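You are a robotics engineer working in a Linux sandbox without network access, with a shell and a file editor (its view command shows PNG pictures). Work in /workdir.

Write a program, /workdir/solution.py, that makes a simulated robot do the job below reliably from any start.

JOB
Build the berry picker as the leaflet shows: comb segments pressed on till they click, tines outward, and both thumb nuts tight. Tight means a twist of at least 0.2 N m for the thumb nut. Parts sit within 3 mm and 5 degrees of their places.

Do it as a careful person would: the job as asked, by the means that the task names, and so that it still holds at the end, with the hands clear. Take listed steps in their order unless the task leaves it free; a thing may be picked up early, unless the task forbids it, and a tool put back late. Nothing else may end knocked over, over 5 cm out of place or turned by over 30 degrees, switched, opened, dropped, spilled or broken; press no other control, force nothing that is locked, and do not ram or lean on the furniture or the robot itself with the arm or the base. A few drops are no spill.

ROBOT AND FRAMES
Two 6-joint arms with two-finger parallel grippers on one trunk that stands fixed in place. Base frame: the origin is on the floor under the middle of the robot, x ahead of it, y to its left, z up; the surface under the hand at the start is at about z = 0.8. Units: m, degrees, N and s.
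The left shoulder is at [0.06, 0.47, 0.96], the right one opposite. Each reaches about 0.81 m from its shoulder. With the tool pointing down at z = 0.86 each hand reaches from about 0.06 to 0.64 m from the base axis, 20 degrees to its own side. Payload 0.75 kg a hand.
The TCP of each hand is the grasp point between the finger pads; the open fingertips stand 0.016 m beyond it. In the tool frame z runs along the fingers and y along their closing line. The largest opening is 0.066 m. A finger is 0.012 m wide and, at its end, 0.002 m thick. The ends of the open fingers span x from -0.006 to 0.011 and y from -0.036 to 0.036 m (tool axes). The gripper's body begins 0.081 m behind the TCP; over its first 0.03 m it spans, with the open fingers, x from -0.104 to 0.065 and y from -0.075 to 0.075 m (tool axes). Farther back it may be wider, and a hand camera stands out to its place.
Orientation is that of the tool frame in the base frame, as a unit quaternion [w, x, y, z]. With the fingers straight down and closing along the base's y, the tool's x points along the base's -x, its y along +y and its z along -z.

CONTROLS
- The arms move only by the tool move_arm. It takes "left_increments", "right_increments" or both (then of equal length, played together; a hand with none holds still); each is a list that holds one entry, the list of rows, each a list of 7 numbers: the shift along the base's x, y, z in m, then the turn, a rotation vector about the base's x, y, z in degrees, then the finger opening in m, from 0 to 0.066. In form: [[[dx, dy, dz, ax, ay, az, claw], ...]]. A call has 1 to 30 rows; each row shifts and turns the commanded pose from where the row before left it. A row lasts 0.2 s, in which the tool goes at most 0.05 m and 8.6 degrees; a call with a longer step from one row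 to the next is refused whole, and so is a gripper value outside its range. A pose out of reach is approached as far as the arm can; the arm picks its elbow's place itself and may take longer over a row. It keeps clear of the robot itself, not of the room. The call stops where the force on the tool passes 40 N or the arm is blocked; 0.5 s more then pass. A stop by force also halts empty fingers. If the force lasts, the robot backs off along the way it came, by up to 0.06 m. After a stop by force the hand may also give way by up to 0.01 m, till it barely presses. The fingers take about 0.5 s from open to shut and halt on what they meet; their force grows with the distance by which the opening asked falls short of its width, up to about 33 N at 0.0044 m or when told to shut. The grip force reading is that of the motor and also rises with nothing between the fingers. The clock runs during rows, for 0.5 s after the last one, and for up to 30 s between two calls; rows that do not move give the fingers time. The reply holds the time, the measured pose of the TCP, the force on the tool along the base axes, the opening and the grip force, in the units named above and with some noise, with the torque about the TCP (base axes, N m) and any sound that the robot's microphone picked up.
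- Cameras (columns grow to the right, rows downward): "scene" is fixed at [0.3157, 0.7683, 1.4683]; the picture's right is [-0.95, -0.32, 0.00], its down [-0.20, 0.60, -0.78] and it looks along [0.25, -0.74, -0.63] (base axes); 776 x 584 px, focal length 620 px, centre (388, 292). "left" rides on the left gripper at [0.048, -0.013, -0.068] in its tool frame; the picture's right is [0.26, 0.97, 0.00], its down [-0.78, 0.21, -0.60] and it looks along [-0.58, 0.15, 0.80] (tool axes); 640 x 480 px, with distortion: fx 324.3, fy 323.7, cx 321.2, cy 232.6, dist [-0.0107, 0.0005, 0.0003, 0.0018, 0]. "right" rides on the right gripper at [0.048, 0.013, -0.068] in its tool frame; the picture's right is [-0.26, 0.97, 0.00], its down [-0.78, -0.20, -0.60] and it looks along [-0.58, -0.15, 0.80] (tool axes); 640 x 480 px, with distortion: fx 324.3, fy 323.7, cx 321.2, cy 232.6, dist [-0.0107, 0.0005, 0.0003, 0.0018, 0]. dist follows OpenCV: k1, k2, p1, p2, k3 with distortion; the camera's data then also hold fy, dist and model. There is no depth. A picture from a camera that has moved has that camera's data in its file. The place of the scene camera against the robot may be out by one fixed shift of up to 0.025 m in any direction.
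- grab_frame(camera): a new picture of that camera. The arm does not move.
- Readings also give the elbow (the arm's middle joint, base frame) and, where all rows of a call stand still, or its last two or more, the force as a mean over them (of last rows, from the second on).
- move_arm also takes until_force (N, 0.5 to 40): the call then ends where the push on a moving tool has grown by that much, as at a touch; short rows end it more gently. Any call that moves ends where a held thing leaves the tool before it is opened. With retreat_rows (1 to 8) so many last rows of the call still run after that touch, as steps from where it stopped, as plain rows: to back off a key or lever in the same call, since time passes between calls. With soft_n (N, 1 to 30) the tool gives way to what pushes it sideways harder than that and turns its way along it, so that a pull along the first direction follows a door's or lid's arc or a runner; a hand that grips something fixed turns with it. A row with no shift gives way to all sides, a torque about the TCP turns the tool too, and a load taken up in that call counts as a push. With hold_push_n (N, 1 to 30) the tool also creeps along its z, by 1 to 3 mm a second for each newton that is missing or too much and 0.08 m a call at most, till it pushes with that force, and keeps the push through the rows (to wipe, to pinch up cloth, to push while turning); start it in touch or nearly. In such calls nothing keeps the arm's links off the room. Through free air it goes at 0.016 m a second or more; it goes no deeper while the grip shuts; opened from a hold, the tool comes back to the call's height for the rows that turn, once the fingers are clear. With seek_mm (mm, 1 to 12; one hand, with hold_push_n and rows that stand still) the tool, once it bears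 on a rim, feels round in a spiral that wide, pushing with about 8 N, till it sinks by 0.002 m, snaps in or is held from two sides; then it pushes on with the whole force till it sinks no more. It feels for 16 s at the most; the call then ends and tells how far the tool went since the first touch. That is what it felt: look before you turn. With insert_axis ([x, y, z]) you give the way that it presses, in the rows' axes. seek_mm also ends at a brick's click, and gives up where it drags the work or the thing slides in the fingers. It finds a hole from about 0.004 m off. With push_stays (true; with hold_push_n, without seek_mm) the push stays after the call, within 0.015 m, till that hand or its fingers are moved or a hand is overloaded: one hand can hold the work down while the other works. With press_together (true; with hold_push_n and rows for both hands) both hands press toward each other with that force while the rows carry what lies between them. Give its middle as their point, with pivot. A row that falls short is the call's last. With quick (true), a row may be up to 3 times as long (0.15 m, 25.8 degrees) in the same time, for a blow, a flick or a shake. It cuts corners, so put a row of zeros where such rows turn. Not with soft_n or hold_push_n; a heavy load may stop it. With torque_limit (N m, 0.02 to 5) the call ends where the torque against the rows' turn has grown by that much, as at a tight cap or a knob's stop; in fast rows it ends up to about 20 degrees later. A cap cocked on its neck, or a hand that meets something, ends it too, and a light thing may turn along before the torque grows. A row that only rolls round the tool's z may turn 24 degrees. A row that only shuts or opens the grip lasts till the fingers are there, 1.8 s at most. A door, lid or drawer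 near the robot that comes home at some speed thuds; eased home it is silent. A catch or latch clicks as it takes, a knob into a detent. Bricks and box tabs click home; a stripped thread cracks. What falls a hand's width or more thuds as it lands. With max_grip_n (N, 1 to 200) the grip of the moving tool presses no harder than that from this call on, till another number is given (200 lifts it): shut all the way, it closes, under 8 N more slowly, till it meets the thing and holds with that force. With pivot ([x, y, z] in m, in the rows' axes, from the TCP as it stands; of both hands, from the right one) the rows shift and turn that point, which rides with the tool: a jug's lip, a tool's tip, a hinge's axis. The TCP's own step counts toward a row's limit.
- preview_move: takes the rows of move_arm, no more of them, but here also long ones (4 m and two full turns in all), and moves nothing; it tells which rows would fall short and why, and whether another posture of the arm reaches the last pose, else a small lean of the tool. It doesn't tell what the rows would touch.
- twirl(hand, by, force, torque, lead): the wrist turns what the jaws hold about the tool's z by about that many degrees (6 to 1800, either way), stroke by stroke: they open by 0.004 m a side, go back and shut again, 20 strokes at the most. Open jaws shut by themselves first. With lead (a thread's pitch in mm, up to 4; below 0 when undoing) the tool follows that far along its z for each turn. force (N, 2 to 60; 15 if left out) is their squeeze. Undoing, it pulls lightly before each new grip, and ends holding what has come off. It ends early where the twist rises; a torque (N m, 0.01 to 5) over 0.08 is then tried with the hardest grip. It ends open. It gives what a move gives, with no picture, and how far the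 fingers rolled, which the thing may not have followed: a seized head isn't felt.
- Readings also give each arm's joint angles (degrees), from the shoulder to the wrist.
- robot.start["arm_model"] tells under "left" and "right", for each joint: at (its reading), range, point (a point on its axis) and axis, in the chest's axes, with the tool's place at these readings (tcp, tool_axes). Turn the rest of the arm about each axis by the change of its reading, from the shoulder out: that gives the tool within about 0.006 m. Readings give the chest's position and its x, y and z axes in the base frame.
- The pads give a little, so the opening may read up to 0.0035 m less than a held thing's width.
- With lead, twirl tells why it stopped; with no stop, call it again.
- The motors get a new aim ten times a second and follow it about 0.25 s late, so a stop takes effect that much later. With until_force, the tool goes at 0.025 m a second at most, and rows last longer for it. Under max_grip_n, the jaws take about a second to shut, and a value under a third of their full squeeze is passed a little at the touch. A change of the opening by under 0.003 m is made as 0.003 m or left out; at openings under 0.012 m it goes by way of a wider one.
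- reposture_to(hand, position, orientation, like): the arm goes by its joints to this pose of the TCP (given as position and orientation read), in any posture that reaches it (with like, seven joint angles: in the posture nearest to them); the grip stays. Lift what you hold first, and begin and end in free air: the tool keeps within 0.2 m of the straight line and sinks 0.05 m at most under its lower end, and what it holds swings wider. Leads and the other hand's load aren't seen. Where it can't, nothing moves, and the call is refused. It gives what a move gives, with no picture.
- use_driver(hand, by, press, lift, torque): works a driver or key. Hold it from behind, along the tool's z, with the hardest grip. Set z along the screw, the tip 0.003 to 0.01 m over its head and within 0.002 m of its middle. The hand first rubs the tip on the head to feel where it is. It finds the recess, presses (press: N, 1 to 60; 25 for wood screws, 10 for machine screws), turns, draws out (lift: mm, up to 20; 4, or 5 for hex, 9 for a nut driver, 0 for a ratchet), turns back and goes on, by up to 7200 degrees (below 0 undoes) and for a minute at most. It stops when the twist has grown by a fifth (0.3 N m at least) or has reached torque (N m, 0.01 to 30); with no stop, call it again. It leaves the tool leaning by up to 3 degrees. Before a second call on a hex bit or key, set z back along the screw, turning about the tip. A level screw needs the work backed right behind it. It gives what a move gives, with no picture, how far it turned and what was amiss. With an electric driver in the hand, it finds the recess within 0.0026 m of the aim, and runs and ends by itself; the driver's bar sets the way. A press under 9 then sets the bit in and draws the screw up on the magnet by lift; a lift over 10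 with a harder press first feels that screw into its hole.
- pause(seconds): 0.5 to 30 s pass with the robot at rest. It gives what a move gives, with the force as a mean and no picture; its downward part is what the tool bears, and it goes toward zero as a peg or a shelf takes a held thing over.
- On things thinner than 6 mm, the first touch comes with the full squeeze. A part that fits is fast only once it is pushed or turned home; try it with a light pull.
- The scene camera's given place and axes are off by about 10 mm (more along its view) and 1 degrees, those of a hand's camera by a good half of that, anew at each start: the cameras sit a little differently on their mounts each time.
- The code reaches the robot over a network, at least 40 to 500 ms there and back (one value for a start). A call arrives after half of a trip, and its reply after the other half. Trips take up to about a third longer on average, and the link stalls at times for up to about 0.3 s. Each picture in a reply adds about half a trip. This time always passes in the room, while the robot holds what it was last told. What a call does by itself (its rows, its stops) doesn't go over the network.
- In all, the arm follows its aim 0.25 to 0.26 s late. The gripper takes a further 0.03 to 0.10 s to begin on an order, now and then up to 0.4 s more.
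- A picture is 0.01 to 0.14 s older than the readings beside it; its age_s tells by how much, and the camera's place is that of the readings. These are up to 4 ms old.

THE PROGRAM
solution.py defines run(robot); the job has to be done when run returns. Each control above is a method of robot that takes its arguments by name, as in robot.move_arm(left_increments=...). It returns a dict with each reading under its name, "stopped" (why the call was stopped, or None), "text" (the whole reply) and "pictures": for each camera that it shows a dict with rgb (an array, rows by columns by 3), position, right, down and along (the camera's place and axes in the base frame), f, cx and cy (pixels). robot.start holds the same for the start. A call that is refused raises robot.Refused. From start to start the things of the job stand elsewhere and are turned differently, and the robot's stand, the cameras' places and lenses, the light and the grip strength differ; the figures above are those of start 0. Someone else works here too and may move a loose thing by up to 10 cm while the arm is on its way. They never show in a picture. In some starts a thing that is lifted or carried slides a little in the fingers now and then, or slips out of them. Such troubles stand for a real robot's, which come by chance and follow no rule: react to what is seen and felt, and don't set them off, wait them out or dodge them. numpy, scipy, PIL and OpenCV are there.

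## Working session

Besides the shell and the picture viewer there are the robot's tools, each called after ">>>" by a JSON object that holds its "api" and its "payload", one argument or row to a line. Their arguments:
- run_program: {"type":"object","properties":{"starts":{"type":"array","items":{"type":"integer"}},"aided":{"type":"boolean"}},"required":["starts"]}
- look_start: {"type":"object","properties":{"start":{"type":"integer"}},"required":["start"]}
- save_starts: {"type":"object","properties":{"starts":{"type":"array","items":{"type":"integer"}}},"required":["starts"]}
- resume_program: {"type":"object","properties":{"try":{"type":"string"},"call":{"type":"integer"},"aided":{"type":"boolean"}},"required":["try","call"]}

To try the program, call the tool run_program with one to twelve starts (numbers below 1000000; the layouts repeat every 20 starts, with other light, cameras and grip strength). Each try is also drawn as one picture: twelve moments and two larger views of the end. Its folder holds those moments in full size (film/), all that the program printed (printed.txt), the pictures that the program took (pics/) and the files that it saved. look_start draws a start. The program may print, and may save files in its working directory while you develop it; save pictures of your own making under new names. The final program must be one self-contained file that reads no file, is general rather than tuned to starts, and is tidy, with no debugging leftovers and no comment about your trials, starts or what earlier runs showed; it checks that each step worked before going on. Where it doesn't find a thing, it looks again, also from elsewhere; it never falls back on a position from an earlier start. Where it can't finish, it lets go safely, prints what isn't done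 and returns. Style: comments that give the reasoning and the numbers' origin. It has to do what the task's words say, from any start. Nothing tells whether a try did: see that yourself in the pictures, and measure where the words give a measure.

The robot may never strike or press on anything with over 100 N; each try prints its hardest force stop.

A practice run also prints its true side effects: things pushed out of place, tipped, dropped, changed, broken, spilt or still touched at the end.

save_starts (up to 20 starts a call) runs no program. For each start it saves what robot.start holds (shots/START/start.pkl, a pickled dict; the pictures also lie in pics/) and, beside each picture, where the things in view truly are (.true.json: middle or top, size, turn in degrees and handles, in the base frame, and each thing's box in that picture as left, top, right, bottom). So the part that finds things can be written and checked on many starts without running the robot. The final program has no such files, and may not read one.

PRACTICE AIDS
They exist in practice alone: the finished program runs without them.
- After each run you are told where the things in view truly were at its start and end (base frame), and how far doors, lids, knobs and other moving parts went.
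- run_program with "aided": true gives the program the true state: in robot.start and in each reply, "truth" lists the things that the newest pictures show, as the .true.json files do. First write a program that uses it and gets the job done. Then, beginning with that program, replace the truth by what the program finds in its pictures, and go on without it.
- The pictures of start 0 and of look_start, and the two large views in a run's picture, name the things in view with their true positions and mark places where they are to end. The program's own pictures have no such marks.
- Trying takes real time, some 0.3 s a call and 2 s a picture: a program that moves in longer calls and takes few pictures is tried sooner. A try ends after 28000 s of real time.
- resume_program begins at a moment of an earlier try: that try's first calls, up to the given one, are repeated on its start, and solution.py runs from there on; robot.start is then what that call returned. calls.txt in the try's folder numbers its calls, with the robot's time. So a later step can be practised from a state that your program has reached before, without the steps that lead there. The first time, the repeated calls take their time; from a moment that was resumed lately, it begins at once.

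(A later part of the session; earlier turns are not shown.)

```bash
cd /workdir && cat src/e_plan.py
```

```text
# ---------------------------------------------------------------------------
# Planning: which hand takes a part how, and which way it goes.
# ---------------------------------------------------------------------------
class Part:
    def __init__(self, kind, T):
        self.kind, self.shape, self.T = kind, SHAPES[kind], T
        self.seat = None        # its pose on the floor, once it is built in
        self.lost = False       # whether it has to be searched for
        self.turns = 0.0        # how far a nut has been screwed on
        self.fast = False       # whether a comb has clicked, a nut is tight, or the gate hangs true


# Places to pinch, in mm: the closing axis, the width there, a point midway between the pads,
# how far the fingertips reach past that point, and a price for being off the part's middle.
# The tips stay above a comb's tines and above the bar's underside, where the combs will be.
PINCHES = dict(
    comb=[(X, 22, (0, 0, 12.5), 5, 0), (Y, 17, (0, 0, 9), 5, 0.3)],
    bar=[(X, 19.6, (0, y, 25), 4, (y / 40) ** 2) for y in (-40, -20, 0, 20, 40)],
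    side=[(Y, 13, (x, 0, z), 10, ((x - 5) / 45) ** 2) for x, z in ((-45, 43), (-12, 51), (0, 51), (28, 51))],
    back=[(X, 12, (0, y, 51), 10, (y / 35) ** 2) for y in (-30, -15, 0, 15, 30)],
    gate=[(X, 7.8, (0, y, 48), 12, (y / 35) ** 2) for y in (-30, -15, 0, 15, 30)],
    lid=[(Y, 22, (x, 0, 41.5), 10, (x / 25) ** 2) for x in (-20, 0, 20)],
    nut=[(X, 26, (0, 0, 10), 6, 0)])
# More of them, for parts that have fallen over.
LOW_PINCHES = dict(
    comb=[(Z, 18, (0, 0, 9), 8, 0)],
    bar=[(X, 19.6, (0, 0, 22), 4, 1), (Z, 9, (0, 0, 23.5), 7, 0)],
    side=[(Z, WALL, (x, 0, 31), 4, ((x - 5) / 20) ** 2) for x in (-10, 3, 25)] + [(Y, 13, (5, 0, 14), 10, 2)],
    back=[(Z, WALL, (0, y, 31), 4, (y / 20) ** 2) for y in (-18, 0, 18)],
    gate=[(Z, 51.9, (0, y, 26), -1, (y / 20) ** 2) for y in (-20, 0, 20)],
    nut=[(X, 26, (0, 0, 10), 4, 2)])
# A comb whose head lies in a nook is fetched out by its tines; held thus, it cannot be pressed on.
MAKESHIFT = 10
LAST_PINCHES = dict(comb=[(Y, 12, (x, 0, 4), 2, MAKESHIFT - x / 30) for x in (-30, -50, -70)])
ELBOW_LEAST = 29 * DEG      # any straighter, and the elbow no longer follows its aim
TILT_MOST = 50 * DEG        # any more, and the camera or the bracket meets the board
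STOPOVER_RISE = 0.03
TRAVEL_HEIGHT = 0.08        # over all that may lie about unseen; the racks' walls end at 68 mm


class Grasp:
    """A way to hold a part: the tool's pose in the part's frame."""

    def __init__(self, axis, width, point, depth, price, lean):
        along = rot(axis * lean * DEG) @ (X if axis[2] else -Z)
        turn = np.c_[np.cross(axis, along), axis, along]
        depth -= 4 * abs(np.sin(lean * DEG))   # the tips' edge is 10 mm long, so its corner dips in a lean
        self.T = pose(np.array(point) * MM + along * depth * MM - turn @ TIP, turn)
        self.point, self.width, self.price, self.lean = np.array(point) * MM, width * MM, price, lean
        self.opening = min(round(self.width + 14 * MM, 3), OPEN)


@functools.lru_cache(None)
def grasps_of(kind):
    """All grasps in which the hand does not run into the part itself."""
    pinches = PINCHES[kind] + LOW_PINCHES.get(kind, []) + LAST_PINCHES.get(kind, [])
    grasps = [Grasp(side * axis, *figures, lean) for axis, *figures in pinches
              for side in (-1, 1) for lean in (*range(-45, 46, 5), *range(60, 301, 15))]
    return [g for g in grasps if clearance(make_hand(g.opening), g.T, SHAPES[kind], np.eye(4)) > 1 * MM]


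def strain(arm, tools, tilt_most=TILT_MOST):
    """How ill a stack of tool poses suits an arm; inf if it cannot take them."""
    q = arm.joints_for(tools)
    tilt = np.arccos(np.clip(-tools[..., 2, 2], -1, 1))
    low = np.array([-100 * DEG, -60 * DEG, ELBOW_LEAST, -100 * DEG, 15 * DEG, -168 * DEG])
    high = np.array([100, 66, 145, 100, 121, 168]) * DEG
    cost = (tilt / (22 * DEG)) ** 2 + (np.maximum(50 * DEG - q[..., 2], 0) / (14 * DEG)) ** 2
    cost = cost + (np.maximum(q[..., 2] - 130 * DEG, 0) / (4 * DEG)) ** 2     # folded, the hand nears the trunk
    for posture in arm.shunned:
        cost = cost + 2.5 * np.exp(-(((q - posture) / (30 * DEG)) ** 2).sum(-1))
    return np.where(((q > low) & (q < high)).all(-1) & (tilt < tilt_most), cost, np.inf)


def room(shape, T, parts):
    return min([clearance(shape, T, part.shape, part.T) for part in parts] + [20 * MM])


def arm_room(arm, q, gap, parts):
    """The least room round the hand and the forearm at joint angles q."""
    tool, elbow, wrist = arm.chain(q + arm.errors[:6], joints=True)
    footing = arm.footing()
    forearm = apply(footing, np.linspace(elbow, wrist, 8))
    tall = [p.shape.distance(apply(inv(p.T), forearm), 0.1) - 35 * MM for p in parts if p.kind == 'surroundings']
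    return min([room(make_hand(gap), footing @ tool, parts), *tall])


class Station:
    """A pose in which a part is picked up or put down, and the poses on its way down to it.
    A seat on the picker comes with a way of its own."""

    def __init__(self, kind, T, parts, way=None):
        self.kind, self.T, self.parts = kind, T, parts
        self.barred = np.array([bool(way) and g.price > MAKESHIFT for g in grasps_of(kind)])
        way = way or [shifted(T, Z * STOPOVER_RISE)]
        self.way = np.array([*way, *glide(way[-1], shifted(T, Z * 10 * MM), 30 * MM)])
        self.known = {}

    def strains(self, arm):
        """For each grasp and each twin pose of the part."""
        holds = twins(self.kind)[None] @ np.array([g.T for g in grasps_of(self.kind)])[:, None]
        strains = np.max([strain(arm, T @ holds) for T in (self.T, *self.way[:-1:2])], axis=0)
        return np.where(self.barred[:, None], np.inf, strains)

    def best(self, arm, grasp, strains):
        """The least cost of a grasp here, tight places counted in, and the part's twin pose for it."""
        if (arm, grasp) not in self.known:
            best = np.inf, None
            for i in np.argsort(strains):
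                if strains[i] >= best[0]:
                    break
                twin = twins(self.kind)[i]
                cost = strains[i] + self.tightness(arm, grasp.opening, twin @ grasp.T)
                if cost < best[0]:
                    best = cost, self.T @ twin
            self.known[arm, grasp] = best
        return self.known[arm, grasp]

    def tightness(self, arm, opening, hold):
        # The fingertips come near the board and the neighbours by design; the rest of the hand
        # is judged on the way down as well, where it wants more room.
        low = arm_room(arm, arm.joints_for(self.T @ hold), opening, self.parts)
        if low < 0.3 * MM:
            return np.inf
        high = min(arm_room(arm, q, opening, self.parts) for q in arm.joints_for(self.way @ hold))
        return np.inf if high < 2.5 * MM else 0.3 * soft(low, 3 * MM, 0) + 2 * soft(high, 9 * MM, 2 * MM)


class Anywhere:
    """Stands in for a station of which only the way that the part lies is known."""

    def __init__(self, kind, quarters):
        self.kind, self.rests = kind, [rest for rest in rests_of(kind) if rest.quarters == quarters]

    def strains(self, arm):
        ups = np.vstack([(rest.T @ twins(self.kind))[:, 2, :3] for rest in self.rests])
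        return np.where(np.array([-g.T[:3, 2] for g in grasps_of(self.kind)]) @ ups.T > np.cos(TILT_MOST), 0, np.inf)

    def best(self, arm, grasp, strains):
        return strains.min(), None


def way_in(kind, T, rider=np.eye(4)):
    """The poses on a part's way to its seat at T, or those of what rides with it."""
    return [T @ flat(x * MM, 0, z * MM, yaw * DEG) @ rider for x, z, yaw in WAYS_IN[kind]]


class Carry:
    """One hand takes a part from one pose to another."""

    def __init__(self, arm, grasp, start, end, cost):
        self.arm, self.grasp, self.start, self.end, self.cost = arm, grasp, start, end, cost
        self.seat = None        # the end in the floor's frame, if the part is built in there


def plan_carry(arms, start, end, limit=np.inf):
    """The cheapest carry from one station to another, or None."""
    grasps, offers, best = grasps_of(start.kind), [], None
    for arm in arms:
        a, b = start.strains(arm), end.strains(arm)
        hopes = a.min(1) + b.min(1) + [g.price for g in grasps]
        offers += [(hopes[i], arm, grasps[i], a[i], b[i]) for i in np.flatnonzero(hopes < limit)]
    for hope, arm, grasp, a, b in sorted(offers, key=lambda offer: offer[0]):
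        if hope >= limit:
            break
        at_end, end_pose = end.best(arm, grasp, b)
        if at_end < limit:
            at_start, start_pose = start.best(arm, grasp, a)
            if at_start + at_end + grasp.price < limit:
                limit = at_start + at_end + grasp.price
                best = Carry(arm, grasp, start_pose, end_pose, limit)
    return best


def varied_grasps(arms, station):
    """For each arm and each lean the cheapest grasp that suits a station, as (cost, arm, grasp)."""
    grasps, found = grasps_of(station.kind), {}
    for arm in arms:
        strains = station.strains(arm)
        hopes = strains.min(1) + [g.price for g in grasps]
        for i in np.argsort(hopes)[:np.isfinite(hopes).sum()]:
            key = arm, *grasps[i].T[:3, 1:3].round(2).ravel()
            if key not in found and (grasps[i].lean % 10 == 0 or grasps[i].lean % 45 == 0):
                cost = station.best(arm, grasps[i], strains[i])[0] + grasps[i].price
                if cost < np.inf:
                    found[key] = cost, arm, grasps[i]
    return list(found.values())


def free_spots(rest, board, parts):
    """Free poses all over the board for a part that lies in a given way. Each has a price for
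    being near other things, or near the front, where the table ends with the board."""
    shape, cell, half = rest.shape, 2 * MM, SHAPES['board'].high[:2]
    free = np.ones((2 * half / cell).astype(int), np.uint8)
    for part in parts:
        if part.kind != 'board':
            for corners in part.shape.corners:
                cells = (apply(inv(board) @ part.T, corners)[:, :2] + half) / cell
                cv2.fillConvexPoly(free, cv2.convexHull(np.round(cells[:, ::-1]).astype(np.int32)), 0)
    distance = cv2.distanceTransform(free, cv2.DIST_L2, 5) * cell
    spots = np.array([flat(x, y, 0, yaw) for yaw in np.arange(0, 2 * np.pi, 20 * DEG)
                      for x in np.arange(-0.195, 0.15, 0.015) for y in np.arange(-0.3, 0.31, 0.015)])
    footprint = np.array(list(itertools.product(*[np.linspace(low, high, int((high - low) / 0.012) + 2)
                                                  for low, high in zip(shape.low[:2], shape.high[:2])])))
    points = np.swapaxes(spots[:, :2, :2] @ footprint.T, 1, 2) + spots[:, None, :2, 3]
    on_board = (np.abs(points) < half - 4 * MM).all((1, 2))
    cells = ((points[on_board] + half) / cell).astype(int)
    spots, rooms = spots[on_board], distance[cells[..., 0], cells[..., 1]].min(1)
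    prices = 1.5 * soft(rooms, 30 * MM, 12 * MM) + 2 * soft(spots[:, 0, 3] + half[0], 110 * MM, 30 * MM)
    return board @ spots[rooms > 12 * MM] @ rest.T, prices[rooms > 12 * MM]


def plan_stopover(arms, start, end, board, keep_off, limit=np.inf, rest=None):
    """A carry to a free spot on the board from which a second carry gets to the end station
    (if there is one). Returns the cost of both and the first carry."""
    spots, extras = free_spots(rest or rests_of(start.kind)[0], board, [*start.parts, *keep_off])
    hopes = extras = extras + 1.5 * np.linalg.norm(spots[:, :3, 3] - start.T[:3, 3], axis=1)
    for station in (start, end) if end else (start,):
        hopes = hopes + np.min([cost + strain(arm, shifted(spots @ grasp.T, Z * STOPOVER_RISE))
                                for cost, arm, grasp in varied_grasps(arms, station)]
                               + [np.full(len(spots), np.inf)], axis=0)
    best = None
    for tried, i in enumerate(np.argsort(hopes)[:80]):
        if hopes[i] >= limit or (best and tried >= 10):
            break
        stop = Station(start.kind, spots[i], start.parts)
        first = plan_carry(arms, start, stop, limit - extras[i])
        second = first and end and plan_carry(arms, stop, end, limit - extras[i] - first.cost)
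        if first and (second or not end):
            limit, best = extras[i] + first.cost + (second.cost if end else 0), first
    return limit, best


def plan_righting(arms, start, board, keep_off):
    """A carry that turns a fallen part a quarter toward upright: the hand takes it leaning one way
    and puts it down leaning the other. Failing that, a carry to where this can be done."""
    quarters = rest_of(start).quarters
    for left in (quarters - 1, quarters):
        onward = Anywhere(start.kind, left - 1) if left else None
        limit, best = np.inf, None
        for rest in rests_of(start.kind):
            if rest.quarters == left and (not onward or onward.rests):
                limit, carry = plan_stopover(arms, start, onward, board, keep_off, limit, rest)
                best = carry or best
        if best:
            return best
    return None


def plan_touch(arms, points, parts, pushed=()):
    """How the shut fingertips get at some points from above: an arm, the tool's pose at the first
    point, and the end of the tips' edge that touches. None if they cannot. Parts that are to be
    pushed along are in the way at the first point only."""
    offers = []
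    for heading, lean in itertools.product(range(0, 360, 30), range(-45, 46, 15)):
        turn = rot(Z * heading * DEG) @ DOWN @ rot(Y * lean * DEG)
        corner = TIP - X * 5 * MM * np.sign(round(turn[2, 0], 2))
        tools = np.array([pose(point + Z * rise - turn @ corner, turn)
                          for point in points for rise in (0, STOPOVER_RISE)])
        offers += [(strain(arm, tools).max(), arm, tools, corner) for arm in arms]
    for cost, arm, tools, corner in sorted(offers, key=lambda offer: offer[0]):
        if (cost < np.inf and room(make_hand(0.0), tools[0], pushed) > 2 * MM
                and all(arm_room(arm, q, 0.0, parts) > 2 * MM for q in arm.joints_for(tools))):
            return arm, tools[0], corner
    return None


def pushing_spots(part, ahead, parts):
    """Where the fingertips may set down to push a part ahead, as (price, point just above the
    ground): behind it, or else on top of it, where they often slip."""
    body, across = apply(part.T, part.shape.corners[0]), np.cross(Z, ahead)
    berth = 7 * MM + 0.4 * np.ptp(apply(part.T, part.shape.hull)[:, 2])     # the fingers widen upward
    for aside in (0, -0.15, 0.15, -0.3, 0.3):
        line = body.mean(0) + across * aside * np.ptp(body @ across) - np.outer(np.arange(100) * MM, ahead)
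        line[:, 2] = part.shape.heights(part.T, line)
        on_it = line[np.isfinite(line[:, 2])]
        if len(on_it):
            yield 30 + 15 * abs(aside), on_it[0] + Z * 2.5 * MM
            behind = on_it[-1] - ahead * berth
            behind[2] = max(SHAPES['board'].low[2],
                            *[p.shape.heights(p.T, behind[None])[0] for p in parts if p.kind in ('board', 'rack')])
            if behind[2] < on_it[-1, 2] - 1 * MM:
                yield 15 * abs(aside), behind + Z * 2.5 * MM


def plan_pushing(arms, part, board, parts, chance):
    """How to push a part to where a hand can grip it: the fingertips' way, and how they set down.
    Chance has a part in it, so that a push that has failed is not simply repeated."""
    offers = []
    for angle in np.arange(0, 360, 15) * DEG:
        ahead, length = rot(Z * angle) @ X, chance.uniform(0.03, 0.09)
        end = Station(part.kind, shifted(part.T, ahead * length), parts)
        carry = plan_carry(arms, end, end)
        least = min(room(part.shape, shifted(T, Z * 3 * MM), parts) for T in glide(part.T, end.T))
        from_edge = board.shape.high - np.abs(apply(inv(board.T) @ end.T, part.shape.middle))
        risk = soft(least, 1 * MM, -3 * MM) + 2 * (from_edge[:2].min() < 30 * MM)
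        cost = (carry.cost if carry else chance.uniform(20, 60)) + 50 * length + chance.uniform(30, 60) * risk
        # The tips have a gap to close first, and trail their aim: 12 mm in all.
        way = ahead * (length + 12 * MM)
        offers += [(cost + price, spot, way) for price, spot in pushing_spots(part, ahead, parts)]
    for _, spot, way in sorted(offers, key=lambda offer: offer[0]):
        touch = plan_touch(arms, np.linspace(spot, spot + way, 4), parts, [part])
        if touch:
            return way, touch
    raise Trouble('no finger gets at the %s' % NAMES[part.kind])


NUT_OPENING = 0.042


def plan_strokes(arms, T, parts):
    """How to turn a nut at T: an arm, a grasp, and the first and last angle of a clockwise stroke.

    An upright tool seldom reaches that far, so the hand leans and swings round the rod."""
    angles, best, plan = -np.arange(48) * 15 * DEG, np.inf, None
    for arm, grasp in itertools.product(arms, [g for g in grasps_of('nut') if g.T[0, 1] > 0 and not g.price]):
        tools = np.array([T @ flat(0, 0, 0, angle) @ grasp.T for angle in angles])
        costs, q = strain(arm, tools), arm.joints_for(tools)
        for i in np.flatnonzero(costs[:24] < best):
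            costs[[i, i + 24]] += np.interp(arm_room(arm, q[i], NUT_OPENING, parts) / MM, (1.9, 2, 5), (1e3, 3, 0))
        for first, count in itertools.product(range(24), range(3, 13)):
            span = slice(first, first + count + 1)
            cost = costs[span].max() + 24 / count
            if cost < min(best, 1e3) and np.abs(np.diff(q[span], axis=0)).max() < 40 * DEG:
                best, plan = cost, (arm, grasp, angles[first], angles[first + count])
    return plan


def viewpoint(arm, target, eye, parts, up):
    """Joint angles with the camera at eye and the target in its picture, or None.
    up is how far above the picture's middle, in focal lengths; the fingertips are at about 0.2."""
    lens, ray = arm.lens(), unit(target - eye)
    square = Rotation.align_vectors([ray], [lens[:3, :3] @ unit(np.array([0, -up, 1]))])[0].as_matrix()
    turns = [rot(ray * roll) @ square for roll in np.arange(0, 360, 10) * DEG]
    tools = np.array([pose(eye - turn @ lens[:3, 3], turn) for turn in turns])
    q = arm.joints_for(tools)
    costs = strain(arm, tools, 75 * DEG) + ((q - arm.q) ** 2).sum(1) / 4
    for i in np.argsort(costs)[:np.isfinite(costs).sum()]:
        if arm_room(arm, q[i], OPEN, parts) > 15 * MM:
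            return q[i]
    return None


def raised(arm, q, height):
    """Joint angles with the tool at least that high, drawn in and tilted as far as the reach demands."""
    T = arm.tool_at(q)
    if T[2, 3] >= height:
        return q
    T[2, 3] = height
    inward = unit((apply(arm.footing(), arm.shoulder) - T[:3, 3]) * (1, 1, 0))
    while arm.joints_for(T)[2] < min(q[2], 45 * DEG) - 0.1 * DEG:
        T = shifted(T, inward * 4 * MM)
    q = arm.joints_for(T)
    q[4] = min(q[4], PITCH_MOST - 2 * DEG)
    return q


def plan_way(arm, goal, parts):
    """Rows of joint angles from where the arm is to the goal: up, across as low as is safe,
    and down. None if there is no such way."""
    gap = round(max(arm.gap, arm.grip), 3)
    riders = [(make_hand(gap), np.eye(4))] + ([(arm.load.shape, arm.hold)] if arm.load else [])
    corners = np.vstack([apply(T, shape.hull) for shape, T in riders])

    def room_at(q):
        tool = arm.tool_at(q)
        return min([arm_room(arm, q, gap, parts)] + [room(shape, tool @ T, parts) for shape, T in riders[1:]])

    ends = [(apply(arm.tool_at(q), corners), room_at(q)) for q in (arm.q, goal)]

    def is_clear(rows):
        for q in [q for a, b in zip(rows, rows[1:]) for q in ((a + b) / 2, b)]:
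            points = apply(arm.tool_at(q), corners)
            aside = [np.linalg.norm((points - there)[:, :2], axis=1).max() for there, _ in ends]
            # Near its ends a way need not have more room than they have.
            wanted = min(12 * MM, *[least - 1 * MM + 0.1 * far for far, (_, least) in zip(aside, ends)]) - slack
            if (min(aside) > 60 * MM and points[:, 2].min() < TRAVEL_HEIGHT) or room_at(q) < wanted:
                return False
        return True

    def straight(a, b):
        return [] if a is b else list(arm.joints_for(glide(arm.tool_at(a), arm.tool_at(b), 30 * MM)))

    def climb(q, height):
        """Straight up if it can; else first back along the fingers, or aslant to some side."""
        T = arm.tool_at(q)
        if T[2, 3] >= height:
            return [q]
        ways = [Z, -T[:3, 2], *[Z + rot(Z * angle * DEG) @ X * 0.4 for angle in range(0, 360, 45)]]
        for via in [q] + [arm.joints_for(shifted(T, way * min(length, height - T[2, 3])))
                          for length in (0.05, 0.12) for way in ways]:
            if via[2] >= min(q[2], ELBOW_LEAST):
                rows = [q] + straight(q, via) + straight(via, raised(arm, via, height))
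                if is_clear(rows):
                    return rows
        return None

    for slack, height in itertools.product((0, 3 * MM), (0, *np.arange(0.06, 0.37, 0.025))):
        up = climb(arm.q, height)
        down = up and climb(goal, height)
        if down and is_clear([up[-1]] + joint_line(up[-1], down[-1])):
            # The arm lags a quarter of a second, so it waits at the corners.
            return up[1:] + up[1:][-1:] + joint_line(up[-1], down[-1]) + down[::-1] * (len(down) > 1)
    return None
```

```bash
cd /workdir && cat src/g_bench.py
```

```text
# ---------------------------------------------------------------------------
# What is where: keeping track of the parts in the hands' pictures.
# ---------------------------------------------------------------------------
# Shares of edge points met. A part in its place gives 0.45 to 0.8, in deep shade down to 0.3;
# a wrong place gives 0.2, seldom more.
GOOD_FIT, FAIR_FIT = 0.45, 0.28
SEARCH_FIT = 0.37       # the best of many wrong places scores higher than a single one
STOCK = dict({kind: len(seats) for kind, seats in SEATS.items()}, board=1)
# Where each hand looks straight down, on its own side of the floor: together they see all of the board twice.
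SURVEY = np.array([(0.1, 0.18, 0), (-0.1, 0.12, 0), (-0.08, 0.32, 0), (0.08, 0.3, 0)])
EVERYWHERE = (0, 0), (0.3, 0.52)    # middle and half size of the board, with a margin


class Bench:
    def __init__(self, robot):
        self.robot = robot
        self.arms = [Arm(robot, 'left'), Arm(robot, 'right')]
        self.floor, self.board = Part('floor', np.eye(4)), None
        self.parts = [self.floor]
        self.floor_seen = self.floor.T
        self.chance = np.random.default_rng(0)
        for arm in self.arms:   # till the floor is found, the work frame is where both hands reach well
            arm.base = pose((-0.45, 0, -0.81))

    def besides(self, *parts):
        return [p for p in self.parts if p not in parts and all(p is not arm.load for arm in self.arms)]

    def built(self):
        return [p for p in self.parts if p.seat is not None]

    def loose(self, *kinds):
        return [p for p in self.besides() if p.kind in (kinds or SEATS) and p.seat is None]

    def free_seats(self, kind):
        return [pose(np.array(seat) * MM) for seat in SEATS[kind][sum(p.kind == kind for p in self.built()):]]

    def lacking(self, kind):
        return STOCK[kind] - sum(p.kind == kind for p in self.parts)

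    def assembly(self):
        """The floor with all that is built on it, as one shape."""
        shape = Shape()
        shape.add(self.floor.shape, np.eye(4))
        for part in self.built():
            shape.add(part.shape, part.seat)
        return shape.done()

    def move_floor(self, T):
        self.floor.T = flat(*T[:2, 3], 0, yaw_of(T))
        for part in self.built():
            part.T = self.floor.T @ part.seat

    def in_the_way(self, arm, picture, shape, T, leave_out):
        """The things that may hide some of a shape at T (camera's axes), as fit wants them."""
        back = inv(arm.tool_at(picture.q) @ arm.lens())
        things = [(p.shape, back @ p.T) for p in self.besides(*leave_out) if p.kind not in ('board', 'surroundings')]
        if arm.load and arm.load not in leave_out:
            things.append((arm.load.shape, inv(arm.lens()) @ arm.hold))
        middle = apply(T, shape.middle)

        def may_hide(other, U):
            at = apply(U, other.middle)
            share = np.clip(at @ middle / (middle @ middle), 0, 1)
            return np.linalg.norm(at - share * middle) < other.span + share * shape.span
        return [thing for thing in things if may_hide(*thing)]

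    def sight(self, arm, picture, shape, T, doubt, leave_out):
        """Fits a shape that is expected at T. Adds to the fit its pose in the work frame: as this
        arm sees it from here (seen), and with the camera's share of the difference taken off (true)."""
        guess, both = arm.expect(picture.q, T), doubt + arm.doubt_of(picture.q, T)
        found = fit(picture, shape, guess, both, self.in_the_way(arm, picture, shape, guess, leave_out))
        step = between(guess, found.T)
        found.seen, found.true = nudge(T, step), nudge(T, doubt @ np.linalg.solve(both, step))
        return found

    def sight_floor(self, arm, picture):
        """Follows the floor, which lies loose, with what is built on it. Returns its pose as this
        arm sees it from here; if it is all but hidden, as it was last seen."""
        shape, built, fits = self.assembly(), self.built(), []
        for shift in (1.5, 6):
            doubt = spread((shift, shift, 0.01), (0.01, 0.01, shift / 2))
            fits.append(self.sight(arm, picture, shape, self.floor.T, doubt, [self.floor, *built]))
            note('floor', fits[-1], between(self.floor.T, fits[-1].seen))
            if fits[-1].score > GOOD_FIT:
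                break
        found = fits[-1] if fits[-1].score > fits[0].score + 0.08 else fits[0]
        # A wide search that comes back to the same place vouches for a poor score.
        agreed = np.linalg.norm(fits[0].T[:3, 3] - fits[-1].T[:3, 3]) < 1 * MM
        if found.score > FAIR_FIT - 0.05 * agreed and found.firm >= 40:
            self.floor_seen = found.seen
            self.move_floor(found.true)
        elif found.firm >= 100:
            raise Missing(self.floor)
        return self.floor_seen

    def sight_loose(self, arm, picture, part, doubt):
        """Follows a part that lies about, give or take doubt in mm and degrees.
        Returns its pose as this arm sees it."""
        found = self.sight(arm, picture, part.shape, part.T, lying_doubt(part.T, doubt, doubt), [part])
        note(part.kind, found, between(part.T, found.seen))
        if found.score < FAIR_FIT:
            raise Missing(part)
        part.T = found.true
        return found.seen

    def sight_load(self, arm, picture):
        """Checks how the part sits between the fingers; tells whether it has been seen there.

        One camera tells little along its line of sight, so the hold found at the picking stands
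        until the part has plainly slid down the pads or turned on them."""
        pads = pose(TIP - Z * 6 * MM)
        roll = 3.0 if arm.load.kind in ('gate', 'lid') else 0.3      # these two are held by round bars
        # The small parts are too light to turn on the pads by themselves.
        handicap = 0.03 if arm.load.kind in ('comb', 'nut') and not arm.pressed else 0.001

        def fit_at(hold, shift, turn):
            A = adjoint(inv(hold) @ pads)
            doubt = A @ spread((shift, 0.15, shift), (roll, turn, 0.3)) @ A.T
            return fit(picture, arm.load.shape, inv(arm.lens()) @ hold, doubt, tries=2)

        kept, down = fit_at(arm.taken, 0.3, 0.4), -arm.tool[2, :3] * (1, 0, 1)
        others = [fit_at(shifted(arm.taken, down * way * MM), 1.2, 0.5) for way in range(-6, 22, 3)]
        others += [fit_at(pads @ pose(turn=rot(Y * angle * DEG)) @ inv(pads) @ arm.taken, 1.0, 2.5)
                   for angle in range(-45, 46, 5) if angle and handicap * abs(angle) < 0.4]
        for other in others:
            other.score *= min(other.count / max(kept.count, 1), 1)
            other.score -= handicap * abs(rotvec(arm.lens() @ other.T @ inv(arm.taken))[1]) / DEG
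        slid = max(others, key=lambda other: other.score)
        note('held ' + arm.load.kind, kept, between(inv(arm.lens()) @ arm.taken, kept.T))
        if slid.score > max(kept.score + 0.1, 0.4) and slid.firm > 20:
            note('     SLID', slid, between(inv(arm.lens()) @ arm.taken, slid.T))
            arm.hold = arm.taken = arm.lens() @ slid.T
        elif kept.score > FAIR_FIT:
            arm.hold = arm.lens() @ kept.T
        return max(kept.score, slid.score) > FAIR_FIT

    def go(self, arm, q):
        """Takes an arm to joint angles q round all that is known to stand about."""
        for other in self.arms:
            if other is not arm and np.abs(other.q - other.park).max() > 5 * DEG:
                self.travel(other, other.park)
        self.travel(arm, q)

    def travel(self, arm, q):
        arm.bias = np.zeros(6)
        way = plan_way(arm, q, self.besides())
        if way is None:
            raise Trouble('no free way for the %s arm' % arm.name)
        if not arm.follow(way, rest=2):
            raise Trouble('the %s arm was stopped on its way' % arm.name)

    def look(self, arm, target, offset, up=0.35):
        """A picture of a point from an offset to it, or from as near there as the arm reaches."""
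        inward = unit((apply(arm.footing(), arm.shoulder) - target) * (1, 1, 0))
        for shift in (*np.arange(0, 0.21, 0.02), -0.05, -0.1):
            q = viewpoint(arm, target, target + offset + inward * shift, self.besides(), up)
            if q is not None:
                self.go(arm, q)
                return arm.photo()
        return None

    def look_aslant(self, arm, distance, heading, elevation, target=Z * 0.02):
        """heading counts in degrees from the arm's shoulder toward the robot's middle."""
        inward = unit((apply(arm.footing(), arm.shoulder) - target) * (1, 1, 0))
        level = rot(Z * -arm.sign * heading * DEG) @ inward
        return self.look(arm, target, distance * (level * np.cos(elevation * DEG) + Z * np.sin(elevation * DEG)))

    def learn_fingers(self, arm, picture):
        """The fingers in a picture tell where the camera sits on the hand."""
        picture.free[:] = True
        guess, doubt = arm.expect(None, np.eye(4)), arm.doubt_of(None, np.eye(4))
        found = fit(picture, make_blades(picture.gap), guess, doubt)
        found = fit(picture, make_blades(picture.gap), found.T, doubt / 10 + ARM_NOISE)
        note('blades', found, between(guess, found.T))
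        if found.score > 0.4:
            arm.learn(None, np.eye(4), found)
        arm.mask_fingers(picture)
        picture.camera = arm.tool_at(picture.q) @ arm.lens()

    def learn_floor(self, arm, picture):
        guess, doubt = arm.expect(picture.q, self.floor.T), arm.doubt_of(picture.q, self.floor.T)
        found = fit(picture, self.floor.shape, guess, doubt)
        note('learn floor', found, between(arm.expect(picture.q, self.floor.T), found.T))
        if found.score < GOOD_FIT or found.count < 150:
            return False
        arm.learn(picture.q, self.floor.T, found)
        return True

    def find_floor(self, arm, picture):
        """Searches a picture for the floor, and ties the arm's work frame to it."""
        self.learn_fingers(arm, picture)
        fits = []
        for _, T in Overhead([picture], (0, 0), (0.35, 0.5)).search(self.floor.shape, 0, 4):
            for quarter in range(4):     # its outline is all but square; the pegs tell its front
                guess = inv(picture.camera) @ T @ flat(0, 0, 0, quarter * np.pi / 2)
                sight = unit(inv(guess)[:3, 3])
                doubt = spread(3, 3)
                doubt[:3, :3] += np.outer(sight, sight) * (15 * MM) ** 2
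                found = fit(picture, self.floor.shape, guess, doubt)
                fits.append(fit(picture, self.floor.shape, found.T, doubt / 4))
        found = max(fits, key=lambda f: f.score * min(f.count, 300))
        say('   floor search', np.array([f.score for f in fits]), found.count)
        if found.score < GOOD_FIT or found.count < 150:
            return False
        T = picture.camera @ found.T
        arm.base = inv(flat(*T[:3, 3], yaw_of(T))) @ arm.base
        arm.learn(picture.q, np.eye(4), found)
        return True

    def calibrate(self, arm):
        """Learns an arm's errors from views of the floor all round. Returns the pictures."""
        unlearnt = arm.base, arm.errors, arm.doubt
        for heading, aside in ((20, 0), (-30, 0), (50, 0), (0, 0.2), (0, -0.2), (10, 0)):
            (arm.base, arm.errors, arm.doubt), arm.sightings = unlearnt, []
            pictures, agreed = [self.look_aslant(arm, 0.32, heading, 58, Y * aside)], 0
            if not pictures[0] or not self.find_floor(arm, pictures[0]):
                continue
            for i, view in enumerate(((-10, 38), (-60, 42), (40, 38), (85, 45))):
                arm.grip = OPEN if i % 2 else 0.04
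                picture = self.look_aslant(arm, 0.25, *view)
                if picture:
                    self.learn_fingers(arm, picture)
                    agreed += self.learn_floor(arm, picture)
                    pictures.append(picture)
                if i == 1 and not agreed:
                    break
            if agreed >= 2:
                return pictures
        raise Trouble('the floor of the picker is nowhere to be seen')

    def arm_for(self, target):
        """The nearer of the empty hands, opened so that it sees as much as it can."""
        arm = min((arm for arm in self.arms if not arm.load),
                  key=lambda arm: np.linalg.norm(apply(arm.footing(), arm.shoulder) - target))
        arm.grip = OPEN
        return arm

    def look_down(self, target, arm=None):
        """A picture from above. No two are taken from quite the same place, so that a second
        look has other shadows and glare."""
        offset = Z * 0.34 + self.chance.uniform(-0.02, 0.02, 3)
        return self.look(arm or self.arm_for(target), target * (1, 1, 0), offset, up=0.1)

    def confirm(self, pictures, shape, T, leave_out=(), doubt=3.0):
        """Fits a guess in the three pictures that show it best. Returns its score and its pose."""
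        def worth(picture):
            guess = inv(picture.camera) @ T
            others = self.in_the_way(picture.arm, picture, shape, guess, leave_out)
            count = len(visible_edges(picture, shape, guess, others)[0])
            return count * picture.camera[2, 3] / (guess[:3, 3] ** 2).sum()
        worths = np.array([worth(picture) for picture in pictures])
        views = [pictures[i] for i in np.argsort(-worths)[:3] if worths[i] > 0.4 * worths.max()]
        scores = []
        for picture, shift in [(p, doubt) for p in views[:1]] + [(p, 0.7) for p in views[::-1]]:
            turn = shift * MM / max(shape.span, 0.06) / DEG
            found = self.sight(picture.arm, picture, shape, T, lying_doubt(T, shift, turn), leave_out)
            scores.append(found.score)
            T = found.true if found.score > FAIR_FIT else T
        return np.mean(scores[1:] or [0]), T

    def claim_edges(self, picture):
        """Marks the known parts' edges, so that a search does not take them for another part's."""
        for part in [self.floor, *self.built(), *self.loose()]:
            T = inv(picture.camera) @ part.T
            others = self.in_the_way(picture.arm, picture, part.shape, T, [part])
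            for pixel, normal in zip(*visible_edges(picture, part.shape, T, others)[2:4]):
                ends = np.rint(pixel + np.outer((-3, 3), normal[::-1] * (1, -1))).astype(int).tolist()
                cv2.line(picture.claimed, *ends, 1, 3)

    def is_free(self, shape, T):
        return not any(overlap(shape, T, p.shape, p.T) for p in self.besides() if p.kind not in ('board', 'rack'))

    def guesses(self, overhead, kind, rest, height):
        """Where a thing may lie in a given way at about a given height, the likeliest first."""
        for likely, T in overhead.search(rest.shape, height, 40, 1 if rest.quarters else SYMMETRY[kind]):
            T[2, 3] = 0
            if kind == 'board' or not self.board:
                poses = [T]
            elif kind in SLOTS and not rest.quarters and overhead.may_be_slot(T @ SLOTS[kind]):
                poses = [shifted(T, -Z * SLOTS[kind][2, 3])]
            else:
                poses = [T, resting(rest.shape, T, [self.board]), resting(rest.shape, T, self.besides())]
            for i, U in enumerate(poses):
                is_new = not any(np.allclose(U, other, atol=1 * MM) for other in poses[:i])
                if is_new and abs(U[2, 3] - height) < 10 * MM and self.is_free(rest.shape, U):
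                    yield likely, U

    def finds_of(self, overhead, kind, fallen):
        """Places where a kind of thing seems to be, as (merit, kind, pose). It stands in a rack, on
        the board or on the table; if it may have fallen, it lies any way up, also on other things."""
        heights = [4] if kind in SLOTS else [0] if kind == 'board' else [0, -12]
        if fallen and kind != 'board':
            heights = [0, -12, 12] + [80] * (kind == 'nut')
        finds = []
        for rest, height in itertools.product(rests_of(kind)[:None if fallen else 1], heights):
            guesses = self.guesses(overhead, kind, rest, height * MM)
            for likely, guess in itertools.islice(guesses, self.lacking(kind) + 4):
                score, T = self.confirm(overhead.pictures, SHAPES[kind], guess @ rest.T)
                if FAIR_FIT < score < GOOD_FIT:
                    again = self.confirm(overhead.pictures, SHAPES[kind], T, doubt=6.0)
                    score, T = again if again[0] > score + 0.05 else (score, T)
                if score > SEARCH_FIT and overhead.has_its_colour(kind, T):
                    oddness = 0.04 * bool(rest.quarters) + 0.08 * (guess[2, 3] > 7 * MM)
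                    finds.append((score + likely / 2 - oddness, kind, T))
                    say('         cand', kind, '%.2f %.2f' % (score, likely), (T[:3, 3] / MM).round(), round(tilt_of(T) / DEG))
        return finds

    def discover(self, pictures, middle, half, fallen=True, hints=()):
        """Searches pictures for the things that are not accounted for; hints are (kind, pose) of
        places to try as well. A side and a back look much alike, so all kinds compete for each place."""
        overhead = Overhead(pictures, middle, half)
        for picture in pictures:
            self.claim_edges(picture)
        for kinds in (['board'], SEATS):
            finds = [(*find, False) for kind in filter(self.lacking, kinds)
                     for find in self.finds_of(overhead, kind, fallen)]
            for kind, guess in (hint for hint in hints if hint[0] in kinds):
                score, T = self.confirm(pictures, SHAPES[kind], guess, doubt=1.0)
                finds += [(score + 0.25, kind, T, True)] * bool(score > SEARCH_FIT and overhead.has_its_colour(kind, T))
            for _, kind, T, hinted in sorted(finds, key=lambda find: -find[0]):
                if self.lacking(kind) and (hinted or self.is_free(SHAPES[kind], T)):
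                    say('found', kind, '%.2f' % _, (T[:3, 3] / MM).round(), round(yaw_of(T) / DEG), round(tilt_of(T) / DEG))
                    self.take_in(Part(kind, T))
                else: say('      no', kind, '%.2f' % _, (T[:3, 3] / MM).round(), round(yaw_of(T) / DEG), round(tilt_of(T) / DEG))

    def take_in(self, part):
        self.parts.append(part)
        if part.kind == 'board':
            self.board, part.T = part, flat(*part.T[:2, 3], 0, wrap(2 * yaw_of(part.T)) / 2)
            self.parts.append(Part('surroundings', part.T))
        elif part.kind in SLOTS and 3 * MM < part.T[2, 3] < 7.5 * MM and tilt_of(part.T) < 10 * DEG:
            rack = Part('rack', part.T @ SLOTS[part.kind])
            self.parts = [p for p in self.parts
                          if p.kind != 'rack' or np.linalg.norm(p.T[:3, 3] - rack.T[:3, 3]) > 0.03] + [rack]

    def get_ready(self):
        """Finds the floor, learns both arms' errors by it, and takes stock."""
        pictures = []
        for arm in self.arms:
            arm.anchor(arm.park)
        for arm in self.arms:
            arm.base = self.arms[0].footing()
            pictures += self.calibrate(arm)
            arm.grip = OPEN
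            for target in SURVEY * (1, -arm.sign, 1):
                picture = self.look_down(target, arm)
                if picture:
                    self.learn_floor(arm, picture)
                    pictures.append(picture)
        for picture in pictures:
            picture.camera = picture.arm.tool_at(picture.q) @ picture.arm.lens()
        self.discover(pictures, *EVERYWHERE, fallen=False)
        for _ in range(2):
            if any(map(self.lacking, STOCK)):
                self.survey()
        if not self.board:
            raise Trouble('the board is nowhere to be seen')

    def search(self, pictures, middle, half, hints=()):
        """Like discover, but each find has to stand up to two looks from nearby and aslant,
        which also tell best which way up it lies."""
        known, examined = list(self.parts), []
        for rounds_left in (2, 1, 0):
            self.parts = list(known)
            self.discover(pictures, middle, half, hints=hints)
            places = [apply(p.T, p.shape.middle) for p in self.loose() if p not in known]
            places = [at for at in places if all(np.linalg.norm(at - other) > 0.04 for other in examined)]
            if not (places and rounds_left):
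                return
            examined += places
            pictures = pictures + [picture for at in places for picture in self.look_closely(at)]

    def look_closely(self, at):
        return list(filter(None, [self.look_aslant(self.arm_for(at), 0.19, heading, 52, at) for heading in (-50, 50)]))

    def look_over(self, targets):
        pictures = list(filter(None, map(self.look_down, targets)))
        if not pictures:
            raise Trouble('no hand can look there')
        return pictures

    def look_around(self, T):
        return self.look_over([T[:3, 3] + rot(Z * angle * DEG) @ X * 0.05 for angle in (60, 180, 300)])

    def survey(self):
        """Looks all over the board, checks the loose parts' places, and searches for what lacks."""
        pictures = self.look_over([target * (1, side, 1) + self.chance.uniform(-0.04, 0.04, 3)
                                   for side in (1, -1) for target in SURVEY])
        for part in self.loose():
            score, part.T = self.confirm(pictures, part.shape, part.T, [part])
            if score < FAIR_FIT:
                self.parts.remove(part)
        self.search(pictures, *EVERYWHERE)

    def find_floor_again(self):
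        pictures, shape = self.look_around(self.floor.T), self.assembly()
        guesses = [T for _, T in Overhead(pictures, self.floor.T[:2, 3], (0.26, 0.26)).search(shape, 0, 6)]
        finds = [self.confirm(pictures, shape, T, [self.floor, *self.built()]) for T in [self.floor.T, *guesses]]
        score, T = max(finds, key=lambda find: find[0])
        say('floor again', score, between(self.floor.T, T) / SC)
        if score < FAIR_FIT:
            raise Missing(self.floor)
        self.move_floor(T)
        self.floor.lost, self.floor_seen = False, self.floor.T

    def find_again(self, part):
        """Searches for a part round the place where it was, and then everywhere. It may also be
        there still, or have dropped into its seat."""
        self.parts.remove(part)
        hints = [(part.kind, T) for T in [part.T] + [self.floor.T @ seat for seat in self.free_seats(part.kind)[:1]]]
        self.search(self.look_around(part.T), part.T[:2, 3], (0.22, 0.22), hints)
        if self.lacking(part.kind):
            self.survey()
```

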